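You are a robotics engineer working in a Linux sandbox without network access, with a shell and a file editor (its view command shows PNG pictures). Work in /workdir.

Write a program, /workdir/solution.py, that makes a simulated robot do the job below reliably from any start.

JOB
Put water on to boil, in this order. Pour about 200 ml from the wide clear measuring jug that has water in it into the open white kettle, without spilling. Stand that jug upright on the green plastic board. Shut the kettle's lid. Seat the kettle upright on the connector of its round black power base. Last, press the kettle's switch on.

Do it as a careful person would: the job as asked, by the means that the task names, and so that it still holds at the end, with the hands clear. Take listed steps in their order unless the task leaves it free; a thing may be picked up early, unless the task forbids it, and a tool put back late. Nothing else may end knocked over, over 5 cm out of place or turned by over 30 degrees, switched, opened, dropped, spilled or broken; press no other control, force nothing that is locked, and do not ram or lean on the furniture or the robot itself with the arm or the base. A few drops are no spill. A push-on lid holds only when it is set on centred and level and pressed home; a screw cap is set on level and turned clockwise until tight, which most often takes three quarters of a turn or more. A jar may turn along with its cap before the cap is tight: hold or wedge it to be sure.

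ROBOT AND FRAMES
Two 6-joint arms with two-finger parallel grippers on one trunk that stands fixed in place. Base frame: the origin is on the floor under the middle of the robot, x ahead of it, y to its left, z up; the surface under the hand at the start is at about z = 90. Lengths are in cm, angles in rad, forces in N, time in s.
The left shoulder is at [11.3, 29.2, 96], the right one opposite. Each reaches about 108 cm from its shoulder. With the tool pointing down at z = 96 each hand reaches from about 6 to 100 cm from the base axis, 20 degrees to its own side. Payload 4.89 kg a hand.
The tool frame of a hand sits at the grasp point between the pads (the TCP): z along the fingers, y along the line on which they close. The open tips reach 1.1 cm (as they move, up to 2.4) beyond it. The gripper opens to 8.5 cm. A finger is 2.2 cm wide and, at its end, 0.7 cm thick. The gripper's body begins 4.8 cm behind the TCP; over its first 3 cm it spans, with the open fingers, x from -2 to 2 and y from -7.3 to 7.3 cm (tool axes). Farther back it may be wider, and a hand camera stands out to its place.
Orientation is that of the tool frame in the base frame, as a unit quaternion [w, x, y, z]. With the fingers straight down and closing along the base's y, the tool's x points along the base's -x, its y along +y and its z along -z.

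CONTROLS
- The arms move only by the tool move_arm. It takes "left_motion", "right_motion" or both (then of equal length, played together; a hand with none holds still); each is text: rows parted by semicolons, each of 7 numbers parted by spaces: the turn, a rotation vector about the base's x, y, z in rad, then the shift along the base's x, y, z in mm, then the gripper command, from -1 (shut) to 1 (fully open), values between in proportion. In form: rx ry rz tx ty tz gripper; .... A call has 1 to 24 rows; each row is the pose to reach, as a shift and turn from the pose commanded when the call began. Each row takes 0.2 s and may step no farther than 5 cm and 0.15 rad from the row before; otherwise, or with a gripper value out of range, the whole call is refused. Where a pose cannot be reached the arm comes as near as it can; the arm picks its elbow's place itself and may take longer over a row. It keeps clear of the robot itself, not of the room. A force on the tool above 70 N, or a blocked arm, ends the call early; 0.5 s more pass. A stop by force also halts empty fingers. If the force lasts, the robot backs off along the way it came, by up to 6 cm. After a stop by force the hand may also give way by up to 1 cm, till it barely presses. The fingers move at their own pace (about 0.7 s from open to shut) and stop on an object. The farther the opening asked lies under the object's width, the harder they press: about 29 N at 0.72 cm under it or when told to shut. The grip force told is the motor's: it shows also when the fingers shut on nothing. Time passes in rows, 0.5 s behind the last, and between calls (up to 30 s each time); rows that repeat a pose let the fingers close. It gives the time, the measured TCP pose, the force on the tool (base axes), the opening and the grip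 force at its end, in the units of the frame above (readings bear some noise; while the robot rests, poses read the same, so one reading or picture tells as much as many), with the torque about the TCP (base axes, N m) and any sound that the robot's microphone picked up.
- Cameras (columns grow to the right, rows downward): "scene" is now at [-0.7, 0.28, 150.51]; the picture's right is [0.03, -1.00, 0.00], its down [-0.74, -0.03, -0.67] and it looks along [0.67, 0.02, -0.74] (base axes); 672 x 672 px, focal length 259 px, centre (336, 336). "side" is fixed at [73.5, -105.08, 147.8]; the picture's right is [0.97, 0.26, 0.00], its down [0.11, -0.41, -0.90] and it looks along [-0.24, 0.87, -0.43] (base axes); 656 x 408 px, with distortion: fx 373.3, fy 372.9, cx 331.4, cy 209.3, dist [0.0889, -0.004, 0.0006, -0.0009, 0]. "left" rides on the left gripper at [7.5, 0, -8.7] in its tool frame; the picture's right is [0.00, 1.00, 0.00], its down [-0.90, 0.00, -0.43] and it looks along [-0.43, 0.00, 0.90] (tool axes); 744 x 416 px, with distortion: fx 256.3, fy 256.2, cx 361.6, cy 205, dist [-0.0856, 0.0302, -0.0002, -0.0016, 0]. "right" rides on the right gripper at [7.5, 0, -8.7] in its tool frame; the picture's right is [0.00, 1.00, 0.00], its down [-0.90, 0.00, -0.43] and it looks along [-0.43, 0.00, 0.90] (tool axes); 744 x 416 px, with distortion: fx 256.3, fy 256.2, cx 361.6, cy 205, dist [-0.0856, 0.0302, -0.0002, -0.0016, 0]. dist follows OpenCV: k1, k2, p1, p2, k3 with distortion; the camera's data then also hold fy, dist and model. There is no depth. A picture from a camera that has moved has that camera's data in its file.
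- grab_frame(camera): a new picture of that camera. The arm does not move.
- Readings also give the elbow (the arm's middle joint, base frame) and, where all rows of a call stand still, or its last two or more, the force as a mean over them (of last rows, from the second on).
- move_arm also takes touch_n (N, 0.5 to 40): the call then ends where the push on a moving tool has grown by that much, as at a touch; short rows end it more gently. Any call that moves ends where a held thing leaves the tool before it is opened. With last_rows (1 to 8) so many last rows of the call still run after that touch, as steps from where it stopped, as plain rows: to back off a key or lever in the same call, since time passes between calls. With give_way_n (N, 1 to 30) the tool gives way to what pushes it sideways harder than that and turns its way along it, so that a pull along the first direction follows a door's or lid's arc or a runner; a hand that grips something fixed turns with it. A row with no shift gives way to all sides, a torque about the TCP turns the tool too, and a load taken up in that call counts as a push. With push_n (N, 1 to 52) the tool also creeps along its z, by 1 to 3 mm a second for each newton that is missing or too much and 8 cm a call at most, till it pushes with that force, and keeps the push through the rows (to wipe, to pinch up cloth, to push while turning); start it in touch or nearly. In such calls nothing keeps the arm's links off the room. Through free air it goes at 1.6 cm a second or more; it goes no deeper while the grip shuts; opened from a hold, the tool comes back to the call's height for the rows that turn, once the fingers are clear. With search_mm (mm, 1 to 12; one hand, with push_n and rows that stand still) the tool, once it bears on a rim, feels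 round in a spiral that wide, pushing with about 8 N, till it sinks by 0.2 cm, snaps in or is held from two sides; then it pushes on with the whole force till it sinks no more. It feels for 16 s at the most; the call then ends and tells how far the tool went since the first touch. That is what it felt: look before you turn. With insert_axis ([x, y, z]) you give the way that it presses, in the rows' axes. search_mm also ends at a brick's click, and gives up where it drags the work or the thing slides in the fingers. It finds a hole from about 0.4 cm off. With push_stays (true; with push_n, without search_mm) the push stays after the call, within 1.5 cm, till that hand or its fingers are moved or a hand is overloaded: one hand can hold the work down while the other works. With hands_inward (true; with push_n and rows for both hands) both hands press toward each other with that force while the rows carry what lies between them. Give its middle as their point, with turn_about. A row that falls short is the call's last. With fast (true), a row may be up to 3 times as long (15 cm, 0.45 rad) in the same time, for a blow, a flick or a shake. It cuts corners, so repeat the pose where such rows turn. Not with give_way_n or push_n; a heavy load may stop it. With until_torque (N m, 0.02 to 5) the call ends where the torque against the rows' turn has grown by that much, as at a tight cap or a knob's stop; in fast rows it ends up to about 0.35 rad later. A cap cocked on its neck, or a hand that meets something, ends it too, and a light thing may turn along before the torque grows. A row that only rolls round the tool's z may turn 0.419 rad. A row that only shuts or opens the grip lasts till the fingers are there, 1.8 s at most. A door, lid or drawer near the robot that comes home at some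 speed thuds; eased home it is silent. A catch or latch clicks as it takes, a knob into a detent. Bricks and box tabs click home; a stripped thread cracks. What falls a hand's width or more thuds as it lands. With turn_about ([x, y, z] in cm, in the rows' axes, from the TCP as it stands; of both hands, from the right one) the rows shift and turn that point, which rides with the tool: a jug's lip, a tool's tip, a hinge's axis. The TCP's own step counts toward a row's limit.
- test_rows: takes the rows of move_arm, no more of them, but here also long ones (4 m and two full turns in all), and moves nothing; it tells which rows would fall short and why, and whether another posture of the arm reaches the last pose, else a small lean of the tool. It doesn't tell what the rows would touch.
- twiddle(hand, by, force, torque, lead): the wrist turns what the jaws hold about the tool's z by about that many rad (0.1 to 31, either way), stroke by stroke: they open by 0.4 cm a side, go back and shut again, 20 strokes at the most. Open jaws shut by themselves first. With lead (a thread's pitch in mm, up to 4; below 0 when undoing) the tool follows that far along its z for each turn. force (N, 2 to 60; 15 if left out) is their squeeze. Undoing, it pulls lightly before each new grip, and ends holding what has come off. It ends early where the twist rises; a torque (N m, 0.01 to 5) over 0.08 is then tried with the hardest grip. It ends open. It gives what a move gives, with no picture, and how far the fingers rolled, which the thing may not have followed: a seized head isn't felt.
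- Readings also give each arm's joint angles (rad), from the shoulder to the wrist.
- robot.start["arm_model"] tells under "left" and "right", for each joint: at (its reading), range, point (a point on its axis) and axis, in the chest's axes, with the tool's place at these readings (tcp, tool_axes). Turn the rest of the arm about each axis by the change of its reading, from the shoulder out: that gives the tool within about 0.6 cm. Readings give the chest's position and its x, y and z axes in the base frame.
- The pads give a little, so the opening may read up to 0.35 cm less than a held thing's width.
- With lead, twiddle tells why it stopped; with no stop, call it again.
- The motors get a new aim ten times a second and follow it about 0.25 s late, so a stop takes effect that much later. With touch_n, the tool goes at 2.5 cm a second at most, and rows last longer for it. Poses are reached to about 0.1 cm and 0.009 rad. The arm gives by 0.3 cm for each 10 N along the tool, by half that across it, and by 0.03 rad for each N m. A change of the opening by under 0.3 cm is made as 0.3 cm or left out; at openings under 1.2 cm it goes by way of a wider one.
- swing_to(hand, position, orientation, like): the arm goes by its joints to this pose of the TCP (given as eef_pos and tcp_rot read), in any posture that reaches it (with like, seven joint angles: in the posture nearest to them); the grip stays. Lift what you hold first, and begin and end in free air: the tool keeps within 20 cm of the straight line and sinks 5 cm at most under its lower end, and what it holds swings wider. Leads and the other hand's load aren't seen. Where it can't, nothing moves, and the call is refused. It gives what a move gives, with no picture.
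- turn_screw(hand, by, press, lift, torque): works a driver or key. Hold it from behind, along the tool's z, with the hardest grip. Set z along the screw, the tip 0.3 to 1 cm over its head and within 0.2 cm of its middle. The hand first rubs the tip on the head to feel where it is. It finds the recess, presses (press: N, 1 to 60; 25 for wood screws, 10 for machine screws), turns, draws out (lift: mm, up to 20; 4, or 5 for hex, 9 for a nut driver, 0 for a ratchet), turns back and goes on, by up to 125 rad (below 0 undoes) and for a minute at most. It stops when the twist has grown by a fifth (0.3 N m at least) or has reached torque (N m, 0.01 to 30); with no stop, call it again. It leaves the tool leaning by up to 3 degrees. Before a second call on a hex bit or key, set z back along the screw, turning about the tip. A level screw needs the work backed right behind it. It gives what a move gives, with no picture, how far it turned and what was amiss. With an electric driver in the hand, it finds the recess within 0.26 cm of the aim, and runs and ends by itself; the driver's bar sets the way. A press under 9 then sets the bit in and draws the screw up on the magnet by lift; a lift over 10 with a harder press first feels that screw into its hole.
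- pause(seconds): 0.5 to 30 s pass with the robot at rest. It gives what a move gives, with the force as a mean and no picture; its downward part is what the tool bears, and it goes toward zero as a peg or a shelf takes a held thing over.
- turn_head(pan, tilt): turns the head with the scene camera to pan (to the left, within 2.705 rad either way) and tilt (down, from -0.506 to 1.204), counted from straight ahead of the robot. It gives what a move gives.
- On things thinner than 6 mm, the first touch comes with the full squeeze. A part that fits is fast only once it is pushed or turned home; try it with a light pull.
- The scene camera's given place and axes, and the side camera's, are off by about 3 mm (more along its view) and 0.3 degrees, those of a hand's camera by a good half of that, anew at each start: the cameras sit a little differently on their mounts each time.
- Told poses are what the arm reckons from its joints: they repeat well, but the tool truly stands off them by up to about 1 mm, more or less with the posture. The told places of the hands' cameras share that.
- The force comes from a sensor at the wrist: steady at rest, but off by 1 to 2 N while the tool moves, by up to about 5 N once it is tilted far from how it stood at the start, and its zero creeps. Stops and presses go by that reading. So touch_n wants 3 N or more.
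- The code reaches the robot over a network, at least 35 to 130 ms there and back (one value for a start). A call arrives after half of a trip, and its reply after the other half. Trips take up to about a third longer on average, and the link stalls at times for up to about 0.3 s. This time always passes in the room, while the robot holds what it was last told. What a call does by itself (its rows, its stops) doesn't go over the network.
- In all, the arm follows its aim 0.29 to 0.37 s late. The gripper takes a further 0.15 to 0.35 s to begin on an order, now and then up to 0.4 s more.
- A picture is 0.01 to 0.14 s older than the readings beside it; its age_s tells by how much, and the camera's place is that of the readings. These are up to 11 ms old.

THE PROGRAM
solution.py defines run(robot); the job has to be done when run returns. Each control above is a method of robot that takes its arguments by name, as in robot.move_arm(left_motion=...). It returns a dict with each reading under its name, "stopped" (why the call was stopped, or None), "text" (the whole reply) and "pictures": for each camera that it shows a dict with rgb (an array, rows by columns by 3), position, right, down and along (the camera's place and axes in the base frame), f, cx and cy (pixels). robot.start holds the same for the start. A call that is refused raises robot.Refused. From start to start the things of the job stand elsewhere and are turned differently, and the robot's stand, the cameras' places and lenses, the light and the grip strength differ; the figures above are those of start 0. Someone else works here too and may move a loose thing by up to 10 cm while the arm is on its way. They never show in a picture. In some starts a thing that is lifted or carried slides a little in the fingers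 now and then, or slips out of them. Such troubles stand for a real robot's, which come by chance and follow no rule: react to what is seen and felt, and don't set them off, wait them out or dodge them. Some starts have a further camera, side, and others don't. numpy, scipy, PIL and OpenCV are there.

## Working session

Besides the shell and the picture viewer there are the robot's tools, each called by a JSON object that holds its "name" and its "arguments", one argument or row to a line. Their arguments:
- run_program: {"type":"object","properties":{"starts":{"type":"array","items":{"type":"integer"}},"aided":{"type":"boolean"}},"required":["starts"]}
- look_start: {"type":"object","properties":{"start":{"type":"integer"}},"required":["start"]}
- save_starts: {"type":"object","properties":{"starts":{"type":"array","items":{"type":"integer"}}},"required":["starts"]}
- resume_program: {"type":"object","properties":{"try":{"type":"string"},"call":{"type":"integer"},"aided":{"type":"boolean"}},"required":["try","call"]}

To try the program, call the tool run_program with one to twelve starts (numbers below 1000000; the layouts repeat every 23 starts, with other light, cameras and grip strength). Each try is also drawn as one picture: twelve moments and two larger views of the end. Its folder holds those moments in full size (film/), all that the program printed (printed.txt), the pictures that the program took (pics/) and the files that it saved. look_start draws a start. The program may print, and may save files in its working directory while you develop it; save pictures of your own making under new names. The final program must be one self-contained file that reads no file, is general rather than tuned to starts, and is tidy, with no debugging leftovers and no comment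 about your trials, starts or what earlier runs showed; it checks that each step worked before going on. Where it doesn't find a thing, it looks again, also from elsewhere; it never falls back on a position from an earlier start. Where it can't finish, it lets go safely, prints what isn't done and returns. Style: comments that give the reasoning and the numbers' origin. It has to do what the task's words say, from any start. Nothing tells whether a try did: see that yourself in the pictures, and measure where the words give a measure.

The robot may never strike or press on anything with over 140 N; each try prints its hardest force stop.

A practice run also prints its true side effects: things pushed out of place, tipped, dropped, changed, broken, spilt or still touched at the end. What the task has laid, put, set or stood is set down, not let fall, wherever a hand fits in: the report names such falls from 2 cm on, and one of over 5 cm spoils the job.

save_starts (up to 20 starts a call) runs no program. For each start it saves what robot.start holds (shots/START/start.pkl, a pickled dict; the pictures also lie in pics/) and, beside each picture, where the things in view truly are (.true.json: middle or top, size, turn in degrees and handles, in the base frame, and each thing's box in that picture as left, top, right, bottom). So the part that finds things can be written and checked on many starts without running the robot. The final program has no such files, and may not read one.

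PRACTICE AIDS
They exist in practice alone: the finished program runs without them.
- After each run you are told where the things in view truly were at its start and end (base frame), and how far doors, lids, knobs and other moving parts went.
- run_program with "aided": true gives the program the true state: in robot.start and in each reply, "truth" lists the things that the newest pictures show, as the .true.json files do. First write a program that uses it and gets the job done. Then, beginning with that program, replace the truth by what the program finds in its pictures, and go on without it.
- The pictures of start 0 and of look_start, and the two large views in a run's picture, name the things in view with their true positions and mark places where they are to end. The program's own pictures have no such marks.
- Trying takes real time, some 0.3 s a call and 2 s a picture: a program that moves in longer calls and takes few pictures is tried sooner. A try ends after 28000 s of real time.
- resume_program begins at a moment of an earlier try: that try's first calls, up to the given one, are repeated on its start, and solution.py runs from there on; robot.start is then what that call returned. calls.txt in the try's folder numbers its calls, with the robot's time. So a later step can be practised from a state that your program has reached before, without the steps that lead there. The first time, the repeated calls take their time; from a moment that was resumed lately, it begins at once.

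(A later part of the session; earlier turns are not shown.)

```bash
cd /workdir; ls; wc -l src/*.py; cat src/a_geometry.py src/b_arm.py
```

```text
__pycache__
build.sh
dev.py
devjob.py
devlib.py
job.py
pics
runs
shots
solution.py
src
src_old
start0
tools
viz
  132 src/a_geometry.py
  247 src/b_arm.py
   50 src/c_things.py
  298 src/d_vision.py
  217 src/e_plans.py
   46 src/f_water.py
  333 src/g_job.py
  211 src/h_steps.py
 1534 total
import itertools
from dataclasses import dataclass
from functools import partial

import cv2
import numpy as np
from scipy.spatial.transform import Rotation

rad = np.radians
UP = np.array([0.0, 0.0, 1.0])
COUNTER = 90.0  # height of the counter top


class Unfinished(Exception):
    """A step cannot be done; the message says why."""


class Upset(Unfinished):
    """Something has moved or slipped; the step can begin again from a new look."""


# ---------------------------------------------------------------- poses
# A pose is a 4 x 4 matrix in the base frame (cm); a path is a stack of poses.

def unit(v):
    return v / np.linalg.norm(v, axis=-1, keepdims=True)


def heading(yaw):
    return np.stack([np.cos(yaw), np.sin(yaw), np.zeros_like(yaw, float)], -1)


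def wrap(angle):
    return (angle + np.pi) % (2 * np.pi) - np.pi


def pose(at=(0, 0, 0), turn=(0, 0, 0)):
    """The pose at a point, turned by a rotation vector."""
    T = np.eye(4)
    T[:3, :3] = Rotation.from_rotvec(np.array(turn, float)).as_matrix()
    T[:3, 3] = at
    return T


def upright(at, yaw):
    return pose(at, (0, 0, yaw))


def leaning(at, yaw, tilt):
    """An upright pose tipped toward its -x; arrays give a path."""
    angles = np.stack(np.broadcast_arrays(yaw, -np.asarray(tilt)), -1)
    T = np.tile(np.eye(4), (*angles.shape[:-1], 1, 1))
    T[..., :3, :3], T[..., :3, 3] = Rotation.from_euler("ZY", angles).as_matrix(), at
    return T


def yaw_of(T):
    return np.arctan2(T[1, 0], T[0, 0])


def tilt_of(T):
    return np.arccos(np.clip(T[2, 2], -1, 1))


def shifted(T, by):
    return pose(by) @ T


def backed(T, by):
    """The tool pose drawn back along its fingers."""
    return T @ pose((0, 0, -by))


def placed(T, points):
    """Points given in the frame T (a pose or a path), in the base frame."""
    return np.asarray(points, float) @ np.swapaxes(T[..., :3, :3], -1, -2) + T[..., None, :3, 3]


def point(T, p):
    return T[:3, :3] @ np.asarray(p, float) + T[:3, 3]


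def tool_pose(at, yaw, pitch, roll=0.0):
    """Fingers heading along yaw, pitched down; at roll 0 they close level, the camera on top."""
    h = heading(yaw)
    z = h * np.cos(pitch) - UP * np.sin(pitch)
    x = h * np.sin(pitch) + UP * np.cos(pitch)
    T = pose(at)
    T[:3, :3] = np.c_[x, np.cross(z, x), z]
    return T @ pose(turn=(0, 0, roll))


def turn_between(A, B):
    return Rotation.from_matrix(B[..., :3, :3] @ np.swapaxes(A[..., :3, :3], -1, -2)).as_rotvec()


def gap(A, B):
    """Distance and angle between two poses."""
    return (np.linalg.norm(B[..., :3, 3] - A[..., :3, 3], axis=-1),
            np.linalg.norm(turn_between(A, B), axis=-1))


def within(A, B, distance, degrees):
    apart, angle = gap(A, B)
    return apart < distance and angle < rad(degrees)


def blend(A, B, share):
    T = pose(A[:3, 3] + share * (B[:3, 3] - A[:3, 3]), share * turn_between(A, B))
    T[:3, :3] = T[:3, :3] @ A[:3, :3]
    return T


def line(*poses):
    """The straight path through these poses, in steps fine enough to check for collisions."""
    path = [poses[0]]
    for A, B in zip(poses, poses[1:]):
        distance, angle = gap(A, B)
        n = int(max(distance / 2.5, angle / 0.1)) + 1
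        path += [blend(A, B, k / n) for k in range(1, n + 1)]


def ring(radius, z, n, start=0.0, end=2 * np.pi):
    return radius * heading(start + (np.arange(n) + 0.5) * (end - start) / n) + z * UP


def balls(a, b, radius, n):
    """A rod from a to b as n balls: rows of x, y, z, radius."""
    return np.c_[np.linspace(a, b, n), np.full(n, radius)]


# ---------------------------------------------------------------- the arms
# Link lengths and joint ranges are those of robot.start["arm_model"]. The formulas are for the right
# arm; the left one is its mirror image. Only the posture of the start (elbow up, wrist bent down) is
# used, so that move_arm can play every path and the links go where they were planned to go.
ARM_FOOT = np.array([6.0, -42.0, 96.0])
UPPER_ARM, FOREARM, WRIST_OFFSET, WRIST_LINK, HAND = 42.5, 39.2, 13.4, 10.0, 24.2
# The ranges less a margin; the elbow stays bent and the wrist away from its two singular positions.
JOINT_LOW = np.array([-2.0, -1.55, 0.25, -1.08, 0.35, -3.0])
JOINT_HIGH = np.array([2.0, 1.85, 2.72, 4.69, 2.75, 3.0])
MIRROR = {"right": np.eye(4), "left": np.diag([1.0, -1.0, 1.0, 1.0])}

# The hand camera in the tool frame: columns are the picture's right, its down and the line of sight.
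CAMERA = np.array([[0, -0.9029, -0.4297, 7.5], [1, 0, 0, 0], [0, -0.4297, 0.9029, -8.7], [0, 0, 0, 1.0]])

# The hand as balls in the tool frame: wrist and gripper body, knuckles, then the camera on its stalk.
HAND_BALLS = np.vstack([balls((0, 0, -26.2), (0, 0, -9.2), 4.5, 6),
                        balls((0, -5, -7.5), (0, 5, -7.5), 2.6, 2),
                        balls((8.3, -2, -10.3), (8.3, 2, -10.3), 2.5, 2)])


def forward(hand, q):
    """Tool poses for rows of joint angles, and the links as balls (upper arm first)."""
    u = heading(q[:, 0])
    v = np.cross(UP, u)

    def lean(angle):
        return UP * np.cos(angle)[:, None] + u * np.sin(angle)[:, None]

    pitch = q[:, 1] + q[:, 2] - q[:, 3]
    link = lean(pitch + np.pi / 2)
    elbow = ARM_FOOT + UPPER_ARM * lean(q[:, 1])
    wrist = elbow + FOREARM * lean(q[:, 1] + q[:, 2])
    z = v * np.cos(q[:, 4:5]) - lean(pitch) * np.sin(q[:, 4:5])
    x = -link * np.cos(q[:, 5:6]) - np.cross(z, link) * np.sin(q[:, 5:6])
    T = np.tile(np.eye(4), (len(q), 1, 1))
    T[:, :3] = np.stack([x, np.cross(z, x), z, wrist + WRIST_OFFSET * v + WRIST_LINK * link + HAND * z], -1)
    # The upper arm runs 13.8 cm beside the plane of the forearm; radii as the pictures show them.
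    rods = [(ARM_FOOT + 4 * v, ARM_FOOT + 16 * v, 6.3, 3), (ARM_FOOT + 13.8 * v, elbow + 13.8 * v, 5.7, 9),
            (elbow + 2 * v, elbow + 15 * v, 6.0, 3), (elbow + 0.7 * v, wrist + 0.7 * v, 4.5, 9),
            (wrist - 1.3 * v, wrist + WRIST_OFFSET * v, 4.4, 4),
            (wrist + WRIST_OFFSET * v - link, wrist + WRIST_OFFSET * v + WRIST_LINK * link, 4.4, 3)]
    centres = np.concatenate([np.linspace(a, b, n, axis=1) for a, b, _, n in rods], 1)
    radii = np.concatenate([np.full(n, r) for _, _, r, n in rods])
    return MIRROR[hand] @ T @ MIRROR[hand], centres @ MIRROR[hand][:3, :3], radii


def inverse(hand, path):
    """Joint angles along a path, or None if the arm cannot follow it without a jump."""
    T = MIRROR[hand] @ np.reshape(path, (-1, 4, 4)) @ MIRROR[hand]
    x, z = T[:, :3, 0], T[:, :3, 2]
    w = T[:, :3, 3] - HAND * z - ARM_FOOT
    with np.errstate(invalid="ignore", divide="ignore"):
        pan = np.arctan2(w[:, 1], w[:, 0]) - np.arcsin(WRIST_OFFSET / np.hypot(w[:, 0], w[:, 1]))
        u = heading(pan)
        bend = np.arccos((z * np.cross(UP, u)).sum(1))
        pitch = np.arctan2(-(z * u).sum(1), -z[:, 2])
        link = u * np.cos(pitch)[:, None] - UP * np.sin(pitch)[:, None]
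        w = w - WRIST_LINK * link
        out, up = (w * u).sum(1), w[:, 2]
        elbow = np.arccos((out ** 2 + up ** 2 - UPPER_ARM ** 2 - FOREARM ** 2) / (2 * UPPER_ARM * FOREARM))
        lift = np.arctan2(out, up) - np.arctan2(FOREARM * np.sin(elbow), UPPER_ARM + FOREARM * np.cos(elbow))
        roll = np.arctan2(-(x * np.cross(z, link)).sum(1), -(x * link).sum(1))
        q = np.c_[pan, lift, elbow, wrap(lift + elbow - pitch - 1.8) + 1.8, bend, roll]
        smooth = (np.abs(np.diff(q, axis=0)) < 0.45).all()
        return q if smooth and (q > JOINT_LOW).all() and (q < JOINT_HIGH).all() else None


def finger_balls(opening):
    """Pads and the links behind them, which stand 3.2 cm out from the pads' faces."""
    half = opening / 2
    return np.array([[0, side * (half + out), z, r] for side in (-1, 1)
                     for out, z, r in ((0.4, 1.2, 1.2), (0.5, -0.6, 1.3), (1.7, -3.0, 1.8))])


def arm_balls(hand, q, opening):
    """The whole arm as balls along rows of joint angles: centres and radii."""
    T, centres, radii = forward(hand, q)
    tool = np.vstack([HAND_BALLS, finger_balls(opening)])
    return np.concatenate([centres, placed(T, tool[:, :3])], 1), np.r_[radii, tool[:, 3]]


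def camera_pose(eye, target, yaw):
    """The tool pose that puts the camera at eye, the picture's top toward yaw. The target is to show
    a little above the picture's middle, since the fingers are in its lower half."""
    along = unit(target - eye)
    down = -unit(heading(yaw) - along * (along @ heading(yaw)))
    T = pose(eye)
    T[:3, :3] = np.c_[np.cross(down, along), down, along]
    T = T @ pose(turn=(-0.15, 0, 0)) @ np.linalg.inv(CAMERA)
    T[:3, :3] = Rotation.from_matrix(T[:3, :3]).as_matrix()
    return T


# ---------------------------------------------------------------- obstacles
# An obstacle is a function that gives the distance of points from it (below zero inside).

def box(low, high, frame=np.eye(4)):
    middle, half, back = np.add(high, low) / 2, np.subtract(high, low) / 2, np.linalg.inv(frame)

    def distance(p):
        d = np.abs(p @ back[:3, :3].T + back[:3, 3] - middle) - half
        return np.linalg.norm(np.maximum(d, 0), axis=-1) + np.minimum(d.max(-1), 0)
    return distance


def cone(frame, foot_radius, top_radius, height):
    def distance(p):
        d = (p - frame[:3, 3]) @ frame[:3, :3]
        out = np.hypot(d[..., 0], d[..., 1]) - np.interp(d[..., 2], (0, height), (foot_radius, top_radius))
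        over = np.abs(d[..., 2] - height / 2) - height / 2
        return np.hypot(np.maximum(out, 0), np.maximum(over, 0)) + np.minimum(np.maximum(out, over), 0)
    return distance


def cluster(centres, radii):
    def distance(p):
        squares = (p ** 2).sum(-1)[..., None] - 2 * p @ centres.T + (centres ** 2).sum(-1)
        return (np.sqrt(np.maximum(squares, 0)) - radii).min(-1)
    return distance


def clearance(obstacles, centres, radii):
    return min(((distance(centres) - radii).min() for distance in obstacles), default=np.inf)


def arm_clearance(hand, q, opening, obstacles, touched=()):
    """Least distance of the arm from the obstacles and from itself; the fingers may meet `touched`."""
    centres, radii = arm_balls(hand, q, opening)
    fingers = len(finger_balls(0))
    tool = len(HAND_BALLS) + fingers

    def between(a, b):
        return (np.linalg.norm(centres[:, a, None] - centres[:, None, b], axis=-1)
                - radii[a, None] - radii[b]).min()

    # The first four balls are the shoulder, which stays where it is; the forearm ends with the 24th.
    return min(clearance(obstacles, centres[:, 4:], radii[4:]),
               clearance(touched, centres[:, 4:-fingers], radii[4:-fingers]),
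               between(slice(-tool, None), slice(0, 24)) + 0.5, between(slice(24, -tool), slice(0, 12)) + 0.5)


def effort(turns):
    """What turns of the joints cost; the last ones move little mass, so they count for less."""
    return np.abs(turns * np.array([1, 1, 1, 0.7, 0.5, 0.3])).max(-1).sum()


def joint_line(*stations):
    return np.vstack([np.linspace(a, b, int(np.abs(b - a).max() / 0.05) + 2)
                      for a, b in zip(stations, stations[1:])])


def plan_way(hand, start, goal, opening, obstacles):
    """Joint angles of a free way between two postures: straight, else over a way point; or None."""
    ends = min(arm_clearance(hand, q[None], opening, obstacles) for q in (start, goal))
    needed = min(2.5, ends - 0.3)
    lifted = []
    for q in (start, goal):
        T = forward(hand, q[None])[0][0]
        higher = (inverse(hand, shifted(T, (-back, 0, up))) for up, back in ((8, 0), (16, 0), (16, 8), (26, 8)))
        lifted.append([[]] + [[h[0]] for h in higher if h is not None])
    ways = [[start, *a, *b, goal] for a in lifted[0] for b in lifted[1]]
    dice = np.random.default_rng(0)
    for _ in range(300):
        via = np.clip((start + goal) / 2 + dice.normal(0, 0.45, 6), JOINT_LOW + 0.05, JOINT_HIGH - 0.05)
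        a, b = (options[dice.integers(len(options))] for options in lifted)
        ways.append([start, *a, via, *b, goal])
    ways.sort(key=lambda way: effort(np.diff(way, axis=0)) + 0.1 * len(way))
    for way in ways:
        q = joint_line(*way)
        if all(arm_clearance(hand, part, opening, obstacles) >= needed for part in (q[::6], q)):
            return q
    return None


class Link:
    """The calls to the robot, with the latest readings and what was heard."""

    def __init__(self, robot):
        self.robot, self.reply, self.clicks = robot, dict(robot.start), 0

    def call(self, name, **arguments):
        try:
            reply = getattr(self.robot, name)(**arguments)
        except self.robot.Refused as refusal:
            raise Unfinished(f"the robot refused {name}: {refusal}") from refusal
        self.reply.update(reply)
        self.clicks += sum(text.count("click") for text in reply["text"].splitlines() if text.startswith("heard"))
        return reply


class Arm:
    """One arm: plays paths and keeps the latest readings."""

    def __init__(self, link, hand):
        self.link, self.hand = link, hand
        self.opening = min(self.read("gripper_width"), 8.5)

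    def read(self, name):
        return self.link.reply[f"{self.hand}_{name}"]

    @property
    def pose(self):
        w, x, y, z = self.read("tcp_rot")
        return pose(self.read("eef_pos"), Rotation.from_quat([x, y, z, w]).as_rotvec())

    @property
    def joints(self):
        return np.delete(self.read("joint angles"), 2)  # the third of the seven readings is a blank

    def body(self):
        centres, radii = arm_balls(self.hand, self.joints[None], self.read("gripper_width"))
        return centres[0], radii

    def play(self, rows, **options):
        """One call of move_arm; rows are (turn, shift) from where the tool stands."""
        grip = self.opening / 4.25 - 1
        text = "; ".join(" ".join(f"{x:.5f}" for x in (*turn, *(10 * np.asarray(shift)), grip))
                         for turn, shift in rows)
        return self.link.call("move_arm", **{f"{self.hand}_motion": text}, **options)

    def grip(self, opening):
        self.opening = opening
        self.play([((0, 0, 0), (0, 0, 0))])
        return self.read("gripper_width")

    def follow(self, path, step=4.0, turn=0.13, **options):
        """Play a path at up to `step` cm and `turn` rad a row. False if the arm stopped short of its end."""
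        distance, angle = gap(path[:-1], path[1:])
        progress = np.r_[0, np.cumsum(np.maximum(distance / step, angle / turn) + 1e-9)]
        # The arm rests between calls, so each call speeds up and slows down over two rows.
        for start, end in itertools.pairwise(np.linspace(0, progress[-1], int(progress[-1] / 21.9) + 2)):
            n = max(int(np.ceil(end - start)) + 2, 3)
            speed = np.minimum(np.minimum(np.arange(1, n + 1), np.arange(n, 0, -1)), 3)
            marks = np.interp(start + (end - start) * np.cumsum(speed) / speed.sum(),
                              progress, np.arange(len(path)))
            here = self.pose
            poses = [blend(path[int(m)], path[min(int(m) + 1, len(path) - 1)], m % 1) for m in marks]
            reply = self.play([(turn_between(here, T), T[:3, 3] - here[:3, 3]) for T in poses], **options)
            distance, angle = gap(self.pose, poses[-1])
            if reply["stopped"] or distance > 0.6 or angle > 0.04:
                return False
        return True

    def go(self, *poses, **options):
        return self.follow(line(self.pose, *poses), **options)
```

```bash
cd /workdir; cat src/c_things.py src/d_vision.py
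```

```text
# ---------------------------------------------------------------- the things
# Shapes were measured in close pictures taken from known camera poses. A thing's frame has its origin
# under its axis, x toward its handle and z up; so both vessels pour toward -x.
JUG_HEIGHT, JUG_RADIUS, JUG_FOOT, JUG_LIP = 14.45, 6.0, 5.03, np.array([-7.1, 0.0, 14.45])
KETTLE_HEIGHT, KETTLE_RADIUS, KETTLE_FOOT = 19.6, 6.0, 7.88
HINGE, LID_OPEN = np.array([6.05, 0.0, 19.8]), rad(82)
SWITCH_YAW = rad(-60)  # the switch is a lever at the foot, this far round from the handle
SWITCH = 11.3 * heading(SWITCH_YAW) + 2.6 * UP
BASE_RADIUS, BASE_HEIGHT, BASE_DISH, BASE_SEAT = 9.0, 2.25, 7.85, 1.6  # a dish with a sloping rim
BOARD_SIZE = np.array([38.0, 26.0, 1.1])

JUG_BALLS = np.vstack([np.c_[ring(r, z, 14), np.full(14, 0.5)] for r, z in ((4.6, 0.4), (4.9, 5), (5.2, 9.5), (5.6, 14))]
                      + [balls((-5.2, 0, 11.5), (-6.6, 0, 14.1), 0.5, 3), balls((9.5, 0, 4), (9.5, 0, 13), 1.2, 4)])
KETTLE_BALLS = np.vstack([np.c_[ring(r, z, 16), np.full(16, 0.6)] for r, z in ((7.1, 0.6), (6.7, 7), (6.1, 13), (5.4, 19.5))]
                         + [balls((8.5, 0, 3.9), (11.8, 0, 5), 1.3, 3), balls((12.3, 0, 7), (12.1, 0, 17), 1.3, 4),
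                            balls((-7.4, 0, 19), (0, 0, 22), 0.8, 2), [[*(SWITCH - 0.4 * UP), 1.3]]])


def jug_obstacles(jug):
    return [cone(jug, JUG_FOOT, JUG_RADIUS, JUG_HEIGHT), box((-7, -1.2, 2.8), (10.4, 1.2, 14), jug)]


def lid_pose(kettle, angle):
    """The frame in the middle of the lid's underside."""
    return kettle @ pose(HINGE, (0, angle, 0)) @ pose((-HINGE[0], 0, 0))


def kettle_obstacles(kettle, lid_angle):
    lid = lid_pose(kettle, lid_angle)
    return [cone(kettle, KETTLE_FOOT + 0.1, KETTLE_RADIUS, KETTLE_HEIGHT),
            cone(lid @ pose((0, 0, -0.7)), 6.1, 6.1, 1.7), cone(lid, 2, 2, 2.9),
            box((-8, -1.5, 17), (0, 1.5, 19.6), kettle), box((0, -1.2, 2.7), (13.6, 1.2, 19.2), kettle),
            box((0, -1.5, 0), (12.8, 1.5, 3), kettle @ upright((0, 0, 0), SWITCH_YAW))]


def kitchen_obstacles(corner):
    """The room, measured from the counter's back left corner, and the robot's own trunk."""
    blocks = [
        ((-77, -300, -90), (0, 0, 0)),  # counter
        ((-48, -300, 0), (-33, 0, 9.8)),  # the row of mugs and crockery
        ((-33, -300, 0), (-24, -89, 8)), ((-33, -62, 0), (-25, 0, 5)),  # food and small things behind them
        ((-22, -300, 0), (0, -93, 30)),  # pitcher and bottles
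        ((-28, -51, 0), (0, 0, 40)), ((-22, -55, 15), (-10, -50, 37)),  # blender and paper towels
        ((-31.5, -60, 51.3), (0, 0, 200)),  # wall cupboard
        ((0, -300, -90), (50, 100, 200)),  # wall
        ((-60, -300, 0), (0, -150, 38))]  # sink, tap and drying rack
    return [box(low, high, pose(corner)) for low, high in blocks] + [
        box((-30, -55, 0), (22, 55, 81)), cone(pose((-9, 0, 0)), 3, 3, 150), box((-13, -9, 148), (4, 9, 165))]


# ---------------------------------------------------------------- pictures
class Picture:
    """A camera's picture. `screens` are the balls (centres, radii) that may hide things in it."""

    def __init__(self, data, screens):
        self.rgb = np.asarray(data["rgb"], np.float32)
        self.eye = np.array(data["position"], float)
        self.axes = np.array([data["right"], data["down"], data["along"]], float)
        self.focal = np.array([data["f"], data.get("fy", data["f"])])
        self.centre = np.array([data["cx"], data["cy"]])
        self.distortion = data.get("dist", np.zeros(5))
        self.screens = screens
        self.fields = {}

    def project(self, points):
        p = (points - self.eye) @ self.axes.T
        x, y = np.clip(np.moveaxis(p[..., :2] / np.maximum(p[..., 2:], 1e-3), -1, 0), -9, 9)
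        k1, k2, p1, p2, k3 = self.distortion
        r = x * x + y * y
        gain = 1 + r * (k1 + r * (k2 + r * k3)) + 2 * (p1 * y + p2 * x)
        return np.stack([x * gain + p2 * r, y * gain + p1 * r], -1) * self.focal + self.centre

    def shows(self, points):
        pixels = self.project(points)
        inside = ((pixels > 2) & (pixels < np.array(self.rgb.shape[1::-1]) - 3)).all(-1)
        return inside & in_sight(self.eye, points, *self.screens)

    def features(self, channel, blur):
        """For each pixel the gradient, scaled by the strongest one nearby so that it is near 1 on any
        clear edge, whatever the light; and how much it looks like black plastic, from -1 to 1."""
        if (channel, blur) not in self.fields:
            image = cv2.GaussianBlur(channel(self.rgb), (0, 0), blur)
            slope = np.dstack([cv2.Sobel(image, cv2.CV_32F, *order) / 8 for order in ((1, 0), (0, 1))])
            steepness = np.linalg.norm(slope, axis=2)
            strongest = cv2.dilate(steepness, np.ones((2 * round(blur + 1) + 1,) * 2))
            # The added floor, about three times the grain's gradient, keeps even areas near zero.
            slope /= strongest[..., None] + np.float32(1.5 / blur)
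            # The plastic stays below a grey of 75 and is even; the stone is as dark, but speckled.
            even = 1 - 13 * blur * cv2.GaussianBlur(steepness, (0, 0), 1) / (np.abs(image) + 1)
            plastic = np.minimum(np.clip((100 - image) / 25, -1, 1), np.clip(even, -0.5, 1))
            self.fields[channel, blur] = np.dstack([slope, plastic]).astype(np.float32)
        return self.fields[channel, blur]


def in_sight(eye, points, centres, radii):
    """Whether the lines from the eye to the points miss all balls; those at the eye itself are its mount."""
    apart = np.linalg.norm(centres - eye, axis=1)
    centres, radii, apart = (a[apart > radii + 2] for a in (centres, radii, apart))
    along = unit(points - eye) @ (centres - eye).T
    hit = (along > 0) & (along < np.linalg.norm(points - eye, axis=-1)[:, None]) & (apart ** 2 - along ** 2 < radii ** 2)
    return ~hit.any(1)


def sample(image, pixels):
    return cv2.remap(image, pixels.astype(np.float32), None, cv2.INTER_LINEAR)


def brightness(rgb):
    return rgb.mean(-1)


def greenness(rgb):
    return rgb[..., 1] - (rgb[..., 0] + rgb[..., 2]) / 2


# ---------------------------------------------------------------- outlines
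# A thing is found by laying its outline over the pictures. An outline has a row for each of its points:
# place (3), direction (3), polarity and weight. Seen from the camera the thing lies to the left of the
# direction; the polarity tells whether it is brighter there than to the right, darker, or either.
# Points marked PLASTIC lie within a black part instead: its edges hardly show on the dark stone.
BRIGHT, DARK, EITHER, PLASTIC = 1, -1, 0, 2
GLARE = 0.4  # pixels by which the bright side of an edge spreads over the dark one


def edge(points, polarity, weight=1.0):
    """A sharp edge through these points."""
    n = len(points)
    return np.c_[points, unit(np.gradient(points, axis=0)), np.full(n, polarity), np.full(n, weight)]


def tube(axis, radii, eye, polarity, weight=1.0):
    """The two sides of a round body with these radii about the points of its axis, as the eye sees them."""
    radii = np.broadcast_to(radii, len(axis))[:, None]
    step = np.gradient(axis, axis=0)
    ahead = unit(step)
    taper = np.gradient(radii, axis=0) / np.linalg.norm(step, axis=1, keepdims=True)
    height = ((eye - axis) * ahead).sum(1, keepdims=True)
    out = eye - axis - height * ahead
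    # The line of sight grazes the body this far round from the side that faces the eye.
    cosine = (radii + taper * height) / np.linalg.norm(out, axis=1, keepdims=True)
    sine = np.sqrt(np.maximum(1 - cosine ** 2, 0))
    sides = []
    for side in (1, -1):
        spoke = cosine * unit(out) + side * sine * np.cross(ahead, unit(out))
        sides.append(np.c_[axis + radii * spoke, side * unit(ahead + taper * spoke),
                           np.full(len(axis), polarity), weight * (sine > 0.1)])
    return np.vstack(sides)


def polyline(corners, step=0.8):
    corners = np.array(corners, float)
    marks = np.r_[0, np.cumsum(np.linalg.norm(np.diff(corners, axis=0), axis=1))]
    return np.transpose([np.interp(np.arange(step / 2, marks[-1], step), marks, axis) for axis in corners.T])


def spouted_rim(radius, z, reach, width):
    """A rim that is drawn out toward -x into a spout, in the shape of a bell curve."""
    angle = np.linspace(-np.pi, np.pi, 60, endpoint=False)
    angle -= 0.35 * np.sin(angle)  # closer steps at the spout
    return (radius + reach * np.exp(-(angle / width) ** 2))[:, None] * heading(angle + np.pi) + z * UP


def unhidden(parts, eye, solids):
    """The parts of an outline, less what the thing's own solids hide."""
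    rows = np.vstack(parts)
    rays = rows[:, :3] + unit(eye - rows[:, :3]) * np.arange(0.8, 22, 0.8)[:, None, None]
    seen = rows[:, 7] > 0
    for distance in solids:
        seen &= distance(rays).min(0) > 0
    return rows[seen]


def jug_outline(eye, round_only=False):
    axis = np.linspace((0, 0, 0.6), (0, 0, 11), 14)
    body = [tube(axis, np.interp(axis[:, 2], (0, JUG_HEIGHT), (JUG_FOOT, JUG_RADIUS - 0.05)), eye, BRIGHT, 0.7),
            edge(ring(JUG_FOOT, 0.1, 36), BRIGHT, 0.7)]
    if not round_only:
        # The handle is a strap, 2.3 cm wide and 1 cm thick, so its breadth depends on the view.
        bar = polyline([(6.3, 0, 13.5), (8.5, 0, 13.25), (9.55, 0, 12), (9.5, 0, 9), (9.35, 0, 3.5)], 0.6)
        facing = unit(np.cross(np.gradient(bar, axis=0), eye - bar))[:, 1]
        body.append(tube(bar, np.sqrt(0.25 + 1.07 * facing ** 2), eye, BRIGHT))
    rim = spouted_rim(JUG_RADIUS, JUG_HEIGHT, 0 if round_only else 1.16, 0.3)
    return np.vstack([edge(rim, BRIGHT),
                      unhidden(body, eye, [cone(np.eye(4), JUG_FOOT - 0.3, JUG_RADIUS - 0.4, JUG_HEIGHT)])])


def kettle_outline(eye, round_only=False, lid_angle=0.0):
    """The white wall ends 1.9 cm over the counter, on a black foot; the mouth is dark, lid or no lid."""
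    axis = np.linspace((0, 0, 2.2), (0, 0, 18), 20)
    parts = [tube(axis, np.interp(axis[:, 2], (2, KETTLE_HEIGHT), (KETTLE_FOOT, KETTLE_RADIUS)), eye, BRIGHT),
             edge(ring(KETTLE_FOOT - 0.06, 1.82, 56), BRIGHT),
             edge(spouted_rim(5.56, KETTLE_HEIGHT, 0 if round_only else 2.0, 0.28), DARK, 0.7)]
    if not round_only:
        bar = polyline([(6.8, 0, 17.95), (9.5, 0, 18), (11.3, 0, 17.4), (12.15, 0, 15.8), (12.5, 0, 7),
                        (11.95, 0, 5.3), (10.3, 0, 4.05), (8.2, 0, 4.05)])
        lid = lid_pose(np.eye(4), lid_angle)
        parts += [tube(bar, 1.1, eye, EITHER, 0.8), edge(bar[1:], PLASTIC, 0.4),
                  edge(placed(lid, ring(5.85, 0, 34, -2.4, 2.4)), EITHER, 0.6)]  # the lid is cut off at the spout
        # From above, the white rim of the spout is what shows the kettle's turn best.
        parts.append(edge(spouted_rim(KETTLE_RADIUS, KETTLE_HEIGHT, 2.0, 0.3)[23:38], BRIGHT, 1.2))
        parts = [unhidden(parts, eye, [cone(lid, 5.5, 5.5, 0.6)])]
        parts += [edge(placed(lid, ring(radius, 0.3, 4 * radius)), PLASTIC, 0.3) for radius in (2, 3, 4)]
    return unhidden(parts, eye, [cone(pose((0, 0, 1.9)), KETTLE_FOOT - 0.4, KETTLE_RADIUS - 0.5, KETTLE_HEIGHT - 2.2)])


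def base_outline(eye):
    """Black on dark stone: whether an edge is light or dark depends on what it mirrors."""
    foot = unhidden([edge(ring(BASE_RADIUS, 0.3, 48), EITHER, 0.5)], eye,
                    [cone(np.eye(4), BASE_RADIUS - 0.2, BASE_RADIUS - 0.2, BASE_HEIGHT)])
    return np.vstack([edge(ring(BASE_RADIUS, BASE_HEIGHT, 56), EITHER), edge(ring(BASE_DISH, BASE_SEAT, 56), EITHER),
                      foot])


def board_outline(eye):
    """Its frame lies in its top. The corners are rounded, and left out."""
    corners = np.array([(1, 1, 0), (-1, 1, 0), (-1, -1, 0), (1, -1, 0)]) * BOARD_SIZE / 2
    return np.vstack([edge(polyline([a, b], 1.0)[2:-2], BRIGHT) for a, b in zip(corners, np.roll(corners, -1, 0))])


def kitchen_outline(eye):
    """The top of the stone upstand, the counter's left end, the gleam along its front, the cupboard's side."""
    lines = [((-1, -140, 7.7), (-1, -10, 7.7), DARK), ((-10, 0, 0), (-76, 0, 0), DARK),
             ((-75.5, 0, 0), (-75.5, -100, 0), BRIGHT), ((-76.5, 0, 0), (-76.5, -100, 0), DARK),
             ((-30.6, -59.2, 51.8), (0, -59.2, 51.8), BRIGHT),
             ((-30.6, -59.2, 52), (-30.6, -59.2, 80), DARK), ((0, -58.7, 52), (0, -58.7, 80), BRIGHT)]
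    return np.vstack([edge(polyline([a, b], 1.5), polarity) for a, b, polarity in lines])


def matcher(outline, near, pictures, blur, channel=brightness, clutter=None):
    """A function that rates poses close to `near`, from about 0 (clutter) to 1 (every edge in its place).

    Given the rating to expect of `clutter`, it sums what the points rate above that instead. This serves
    to choose between poses that show different parts: a mean would favour one that hides the faint parts.
    """
    views = []
    for picture in pictures:
        eye = point(np.linalg.inv(near), picture.eye)
        rows = outline(eye)
        rows = rows[picture.shows(placed(near, rows[:, :3]))]
        if len(rows):
            start, end = (picture.project(placed(near, rows[:, :3] + s * rows[:, 3:6])) for s in (0, 0.05))
            # An edge that is seen end-on is short in the picture, and counts for less.
            weights = rows[:, 7] * np.linalg.norm(np.cross(unit(rows[:, :3] - eye), rows[:, 3:6]), axis=1)
            views.append((picture, rows[:, :3], rows[:, 6], weights, unit(end - start + 1e-9)))
    # A few points may match by chance, so a small part of an outline cannot rate high.
    total = sum(view[3].sum() for view in views) + 10

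    def rate(poses):
        sums = np.zeros(len(poses))
        for picture, points, polarity, weights, direction in views:
            left = direction[:, ::-1] * (1, -1)
            pixels = picture.project(placed(poses, points)) - GLARE * polarity[:, None] * left
            found = sample(picture.features(channel, blur), pixels)
            across, along = (found[..., :2] * left).sum(-1), (found[..., :2] * direction).sum(-1)
            sums += np.select([polarity == PLASTIC, polarity == EITHER], [found[..., 2], across ** 2 - along ** 2],
                              np.maximum(across * polarity, 0) ** 2 - along ** 2 / 2) @ weights
        return sums / total if clutter is None else sums - clutter * total
    return rate


def evidence(outline, at, pictures, channel=brightness, clutter=0.05):
    return matcher(outline, at, pictures, 1.0, channel, clutter)(at[None])[0]


def refine(outline, guess, pictures, spread, channel=brightness, pivot=(0, 0, 0)):
    """The best pose near a guess, and its rating. `spread` tells how far it may be off: three shifts
    along its own axes and three turns about the pivot. Each round draws tries like the last one's best."""
    dice = np.random.default_rng(0)
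    mean, scatter = np.zeros(6), np.eye(6)

    def poses(tries):
        moves = np.tile(np.eye(4), (len(tries), 1, 1))
        moves[:, :3, :3] = Rotation.from_rotvec((tries * spread)[:, 3:]).as_matrix()
        moves[:, :3, 3] = (tries * spread)[:, :3] + pivot
        return guess @ moves @ pose(-np.array(pivot))

    for blur in (2.0, 2.0, 2.0, 1.0, 1.0, 1.0, 1.0):
        rate = matcher(outline, poses(mean[None])[0], pictures, blur, channel)
        tries = dice.multivariate_normal(mean, scatter, 70 * np.count_nonzero(spread))
        # The small penalty keeps the guess in those directions that the pictures do not show.
        best = tries[np.argsort(0.002 * (tries ** 2).sum(1) - rate(poses(tries)))[:len(tries) // 12]]
        mean, scatter = best.mean(0), 1.3 * np.cov(best.T) + 0.05 * scatter
    return poses(mean[None])[0], rate(poses(mean[None]))[0]


def rating(hit):
    return hit[1]


def scan(outline, low, high, z, yaws, pictures, channel=brightness, keep=3):
    """The most promising upright poses in a rectangle, each from a tile of its own."""
    offsets = np.array([pose((x, y, 0)) for x in np.arange(-4, 4, 0.5) for y in np.arange(-4, 4, 0.5)])
    found = []
    for x, y, yaw in itertools.product(*(np.arange(a + 4, b + 4, 8) for a, b in zip(low, high)), yaws):
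        near = upright((x, y, z), yaw)
        ratings = matcher(outline, near, pictures, 2.0, channel)(offsets @ near)
        found.append((offsets[ratings.argmax()] @ near, ratings.max()))
    return [at for at, _ in sorted(found, key=rating)[-keep:]]


def find_vessel(outline, low, high, z, pictures):
    """Search a rectangle for a vessel: first for its round body, then for the turn of handle and spout."""
    body = partial(outline, round_only=True)
    hits = [refine(body, at, pictures, (0.5, 0.5, 0, 0, 0, 0)) for at in scan(body, low, high, z, [0], pictures)]
    middle = max(hits, key=rating)[0][:3, 3]
    nearby = np.array([pose((x, y, 0), (0, 0, yaw)) for x in (-0.2, 0, 0.2) for y in (-0.2, 0, 0.2)
                       for yaw in rad(np.arange(-6, 6, 1.5))])
    hits = []
    for near in (upright(middle, yaw) for yaw in rad(np.arange(0, 360, 12))):
        sums = matcher(outline, near, pictures, 1.0, clutter=0.05)(near @ nearby)
        hits.append((near @ nearby[sums.argmax()], sums.max()))
    hits = [refine(outline, at, pictures, (0.25, 0.25, 0, 0, 0, 0.04)) for at, _ in sorted(hits, key=rating)[-3:]]
    return max(hits, key=lambda hit: evidence(outline, hit[0], pictures))


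def find_round(outline, low, high, z, pictures):
    """Search a rectangle for a thing whose turn is known or does not matter."""
    return max((refine(outline, at, pictures, (0.6, 0.6, 0, 0, 0, 0))
                for at in scan(outline, low, high, z, [0], pictures)), key=rating)


def find_board(outline, low, high, z, pictures):
    """The board is near the greenest patch of its size; its edges do the rest."""
    x, y = np.meshgrid(*map(np.arange, np.subtract(low, 15), np.add(high, 15)))
    grid = np.dstack([x, y, np.full_like(x, z)])
    green = np.max([sample(greenness(picture.rgb), picture.project(grid)) for picture in pictures], 0)
    middle = grid.reshape(-1, 3)[cv2.GaussianBlur(green, (0, 0), 9).argmax(), :2]
    hits = scan(outline, middle - 8, middle + 8, z, rad(np.arange(0, 180, 5)), pictures, greenness)
    return max((refine(outline, at, pictures, (0.7, 0.7, 0, 0, 0, 0.04), greenness) for at in hits), key=rating)


def find_held(outline, expected, pad, picture):
    """The pose of a held vessel. It can slide between the pads and pivot there, in its handle's plane."""
    spread = np.array([0.3, 0.15, 0.3, 0.015, 0.04, 0.015])

    def pivoted(angle, x=0.0, z=0.0):
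        return pose(pad + (x, 0, z), (0, angle, 0)) @ pose(-pad)

    nearby = np.array([pivoted(angle, x, z) for angle in rad(np.arange(-4, 5, 2))
                       for x in np.arange(-2, 2.1, 0.4) for z in np.arange(-2.8, 1, 0.4)])
    hits = []
    for near in (expected @ pivoted(angle) for angle in rad(np.arange(-40, 41, 10))):
        sums = matcher(outline, near, [picture], 2.0, clutter=0.05)(near @ nearby)
        hits.append((near @ nearby[sums.argmax()], sums.max()))
    still, slid = (refine(outline, at, [picture], spread, pivot=pad) for at in (expected, max(hits, key=rating)[0]))
    return slid if evidence(outline, slid[0], [picture]) > evidence(outline, still[0], [picture]) + 2 else still
```

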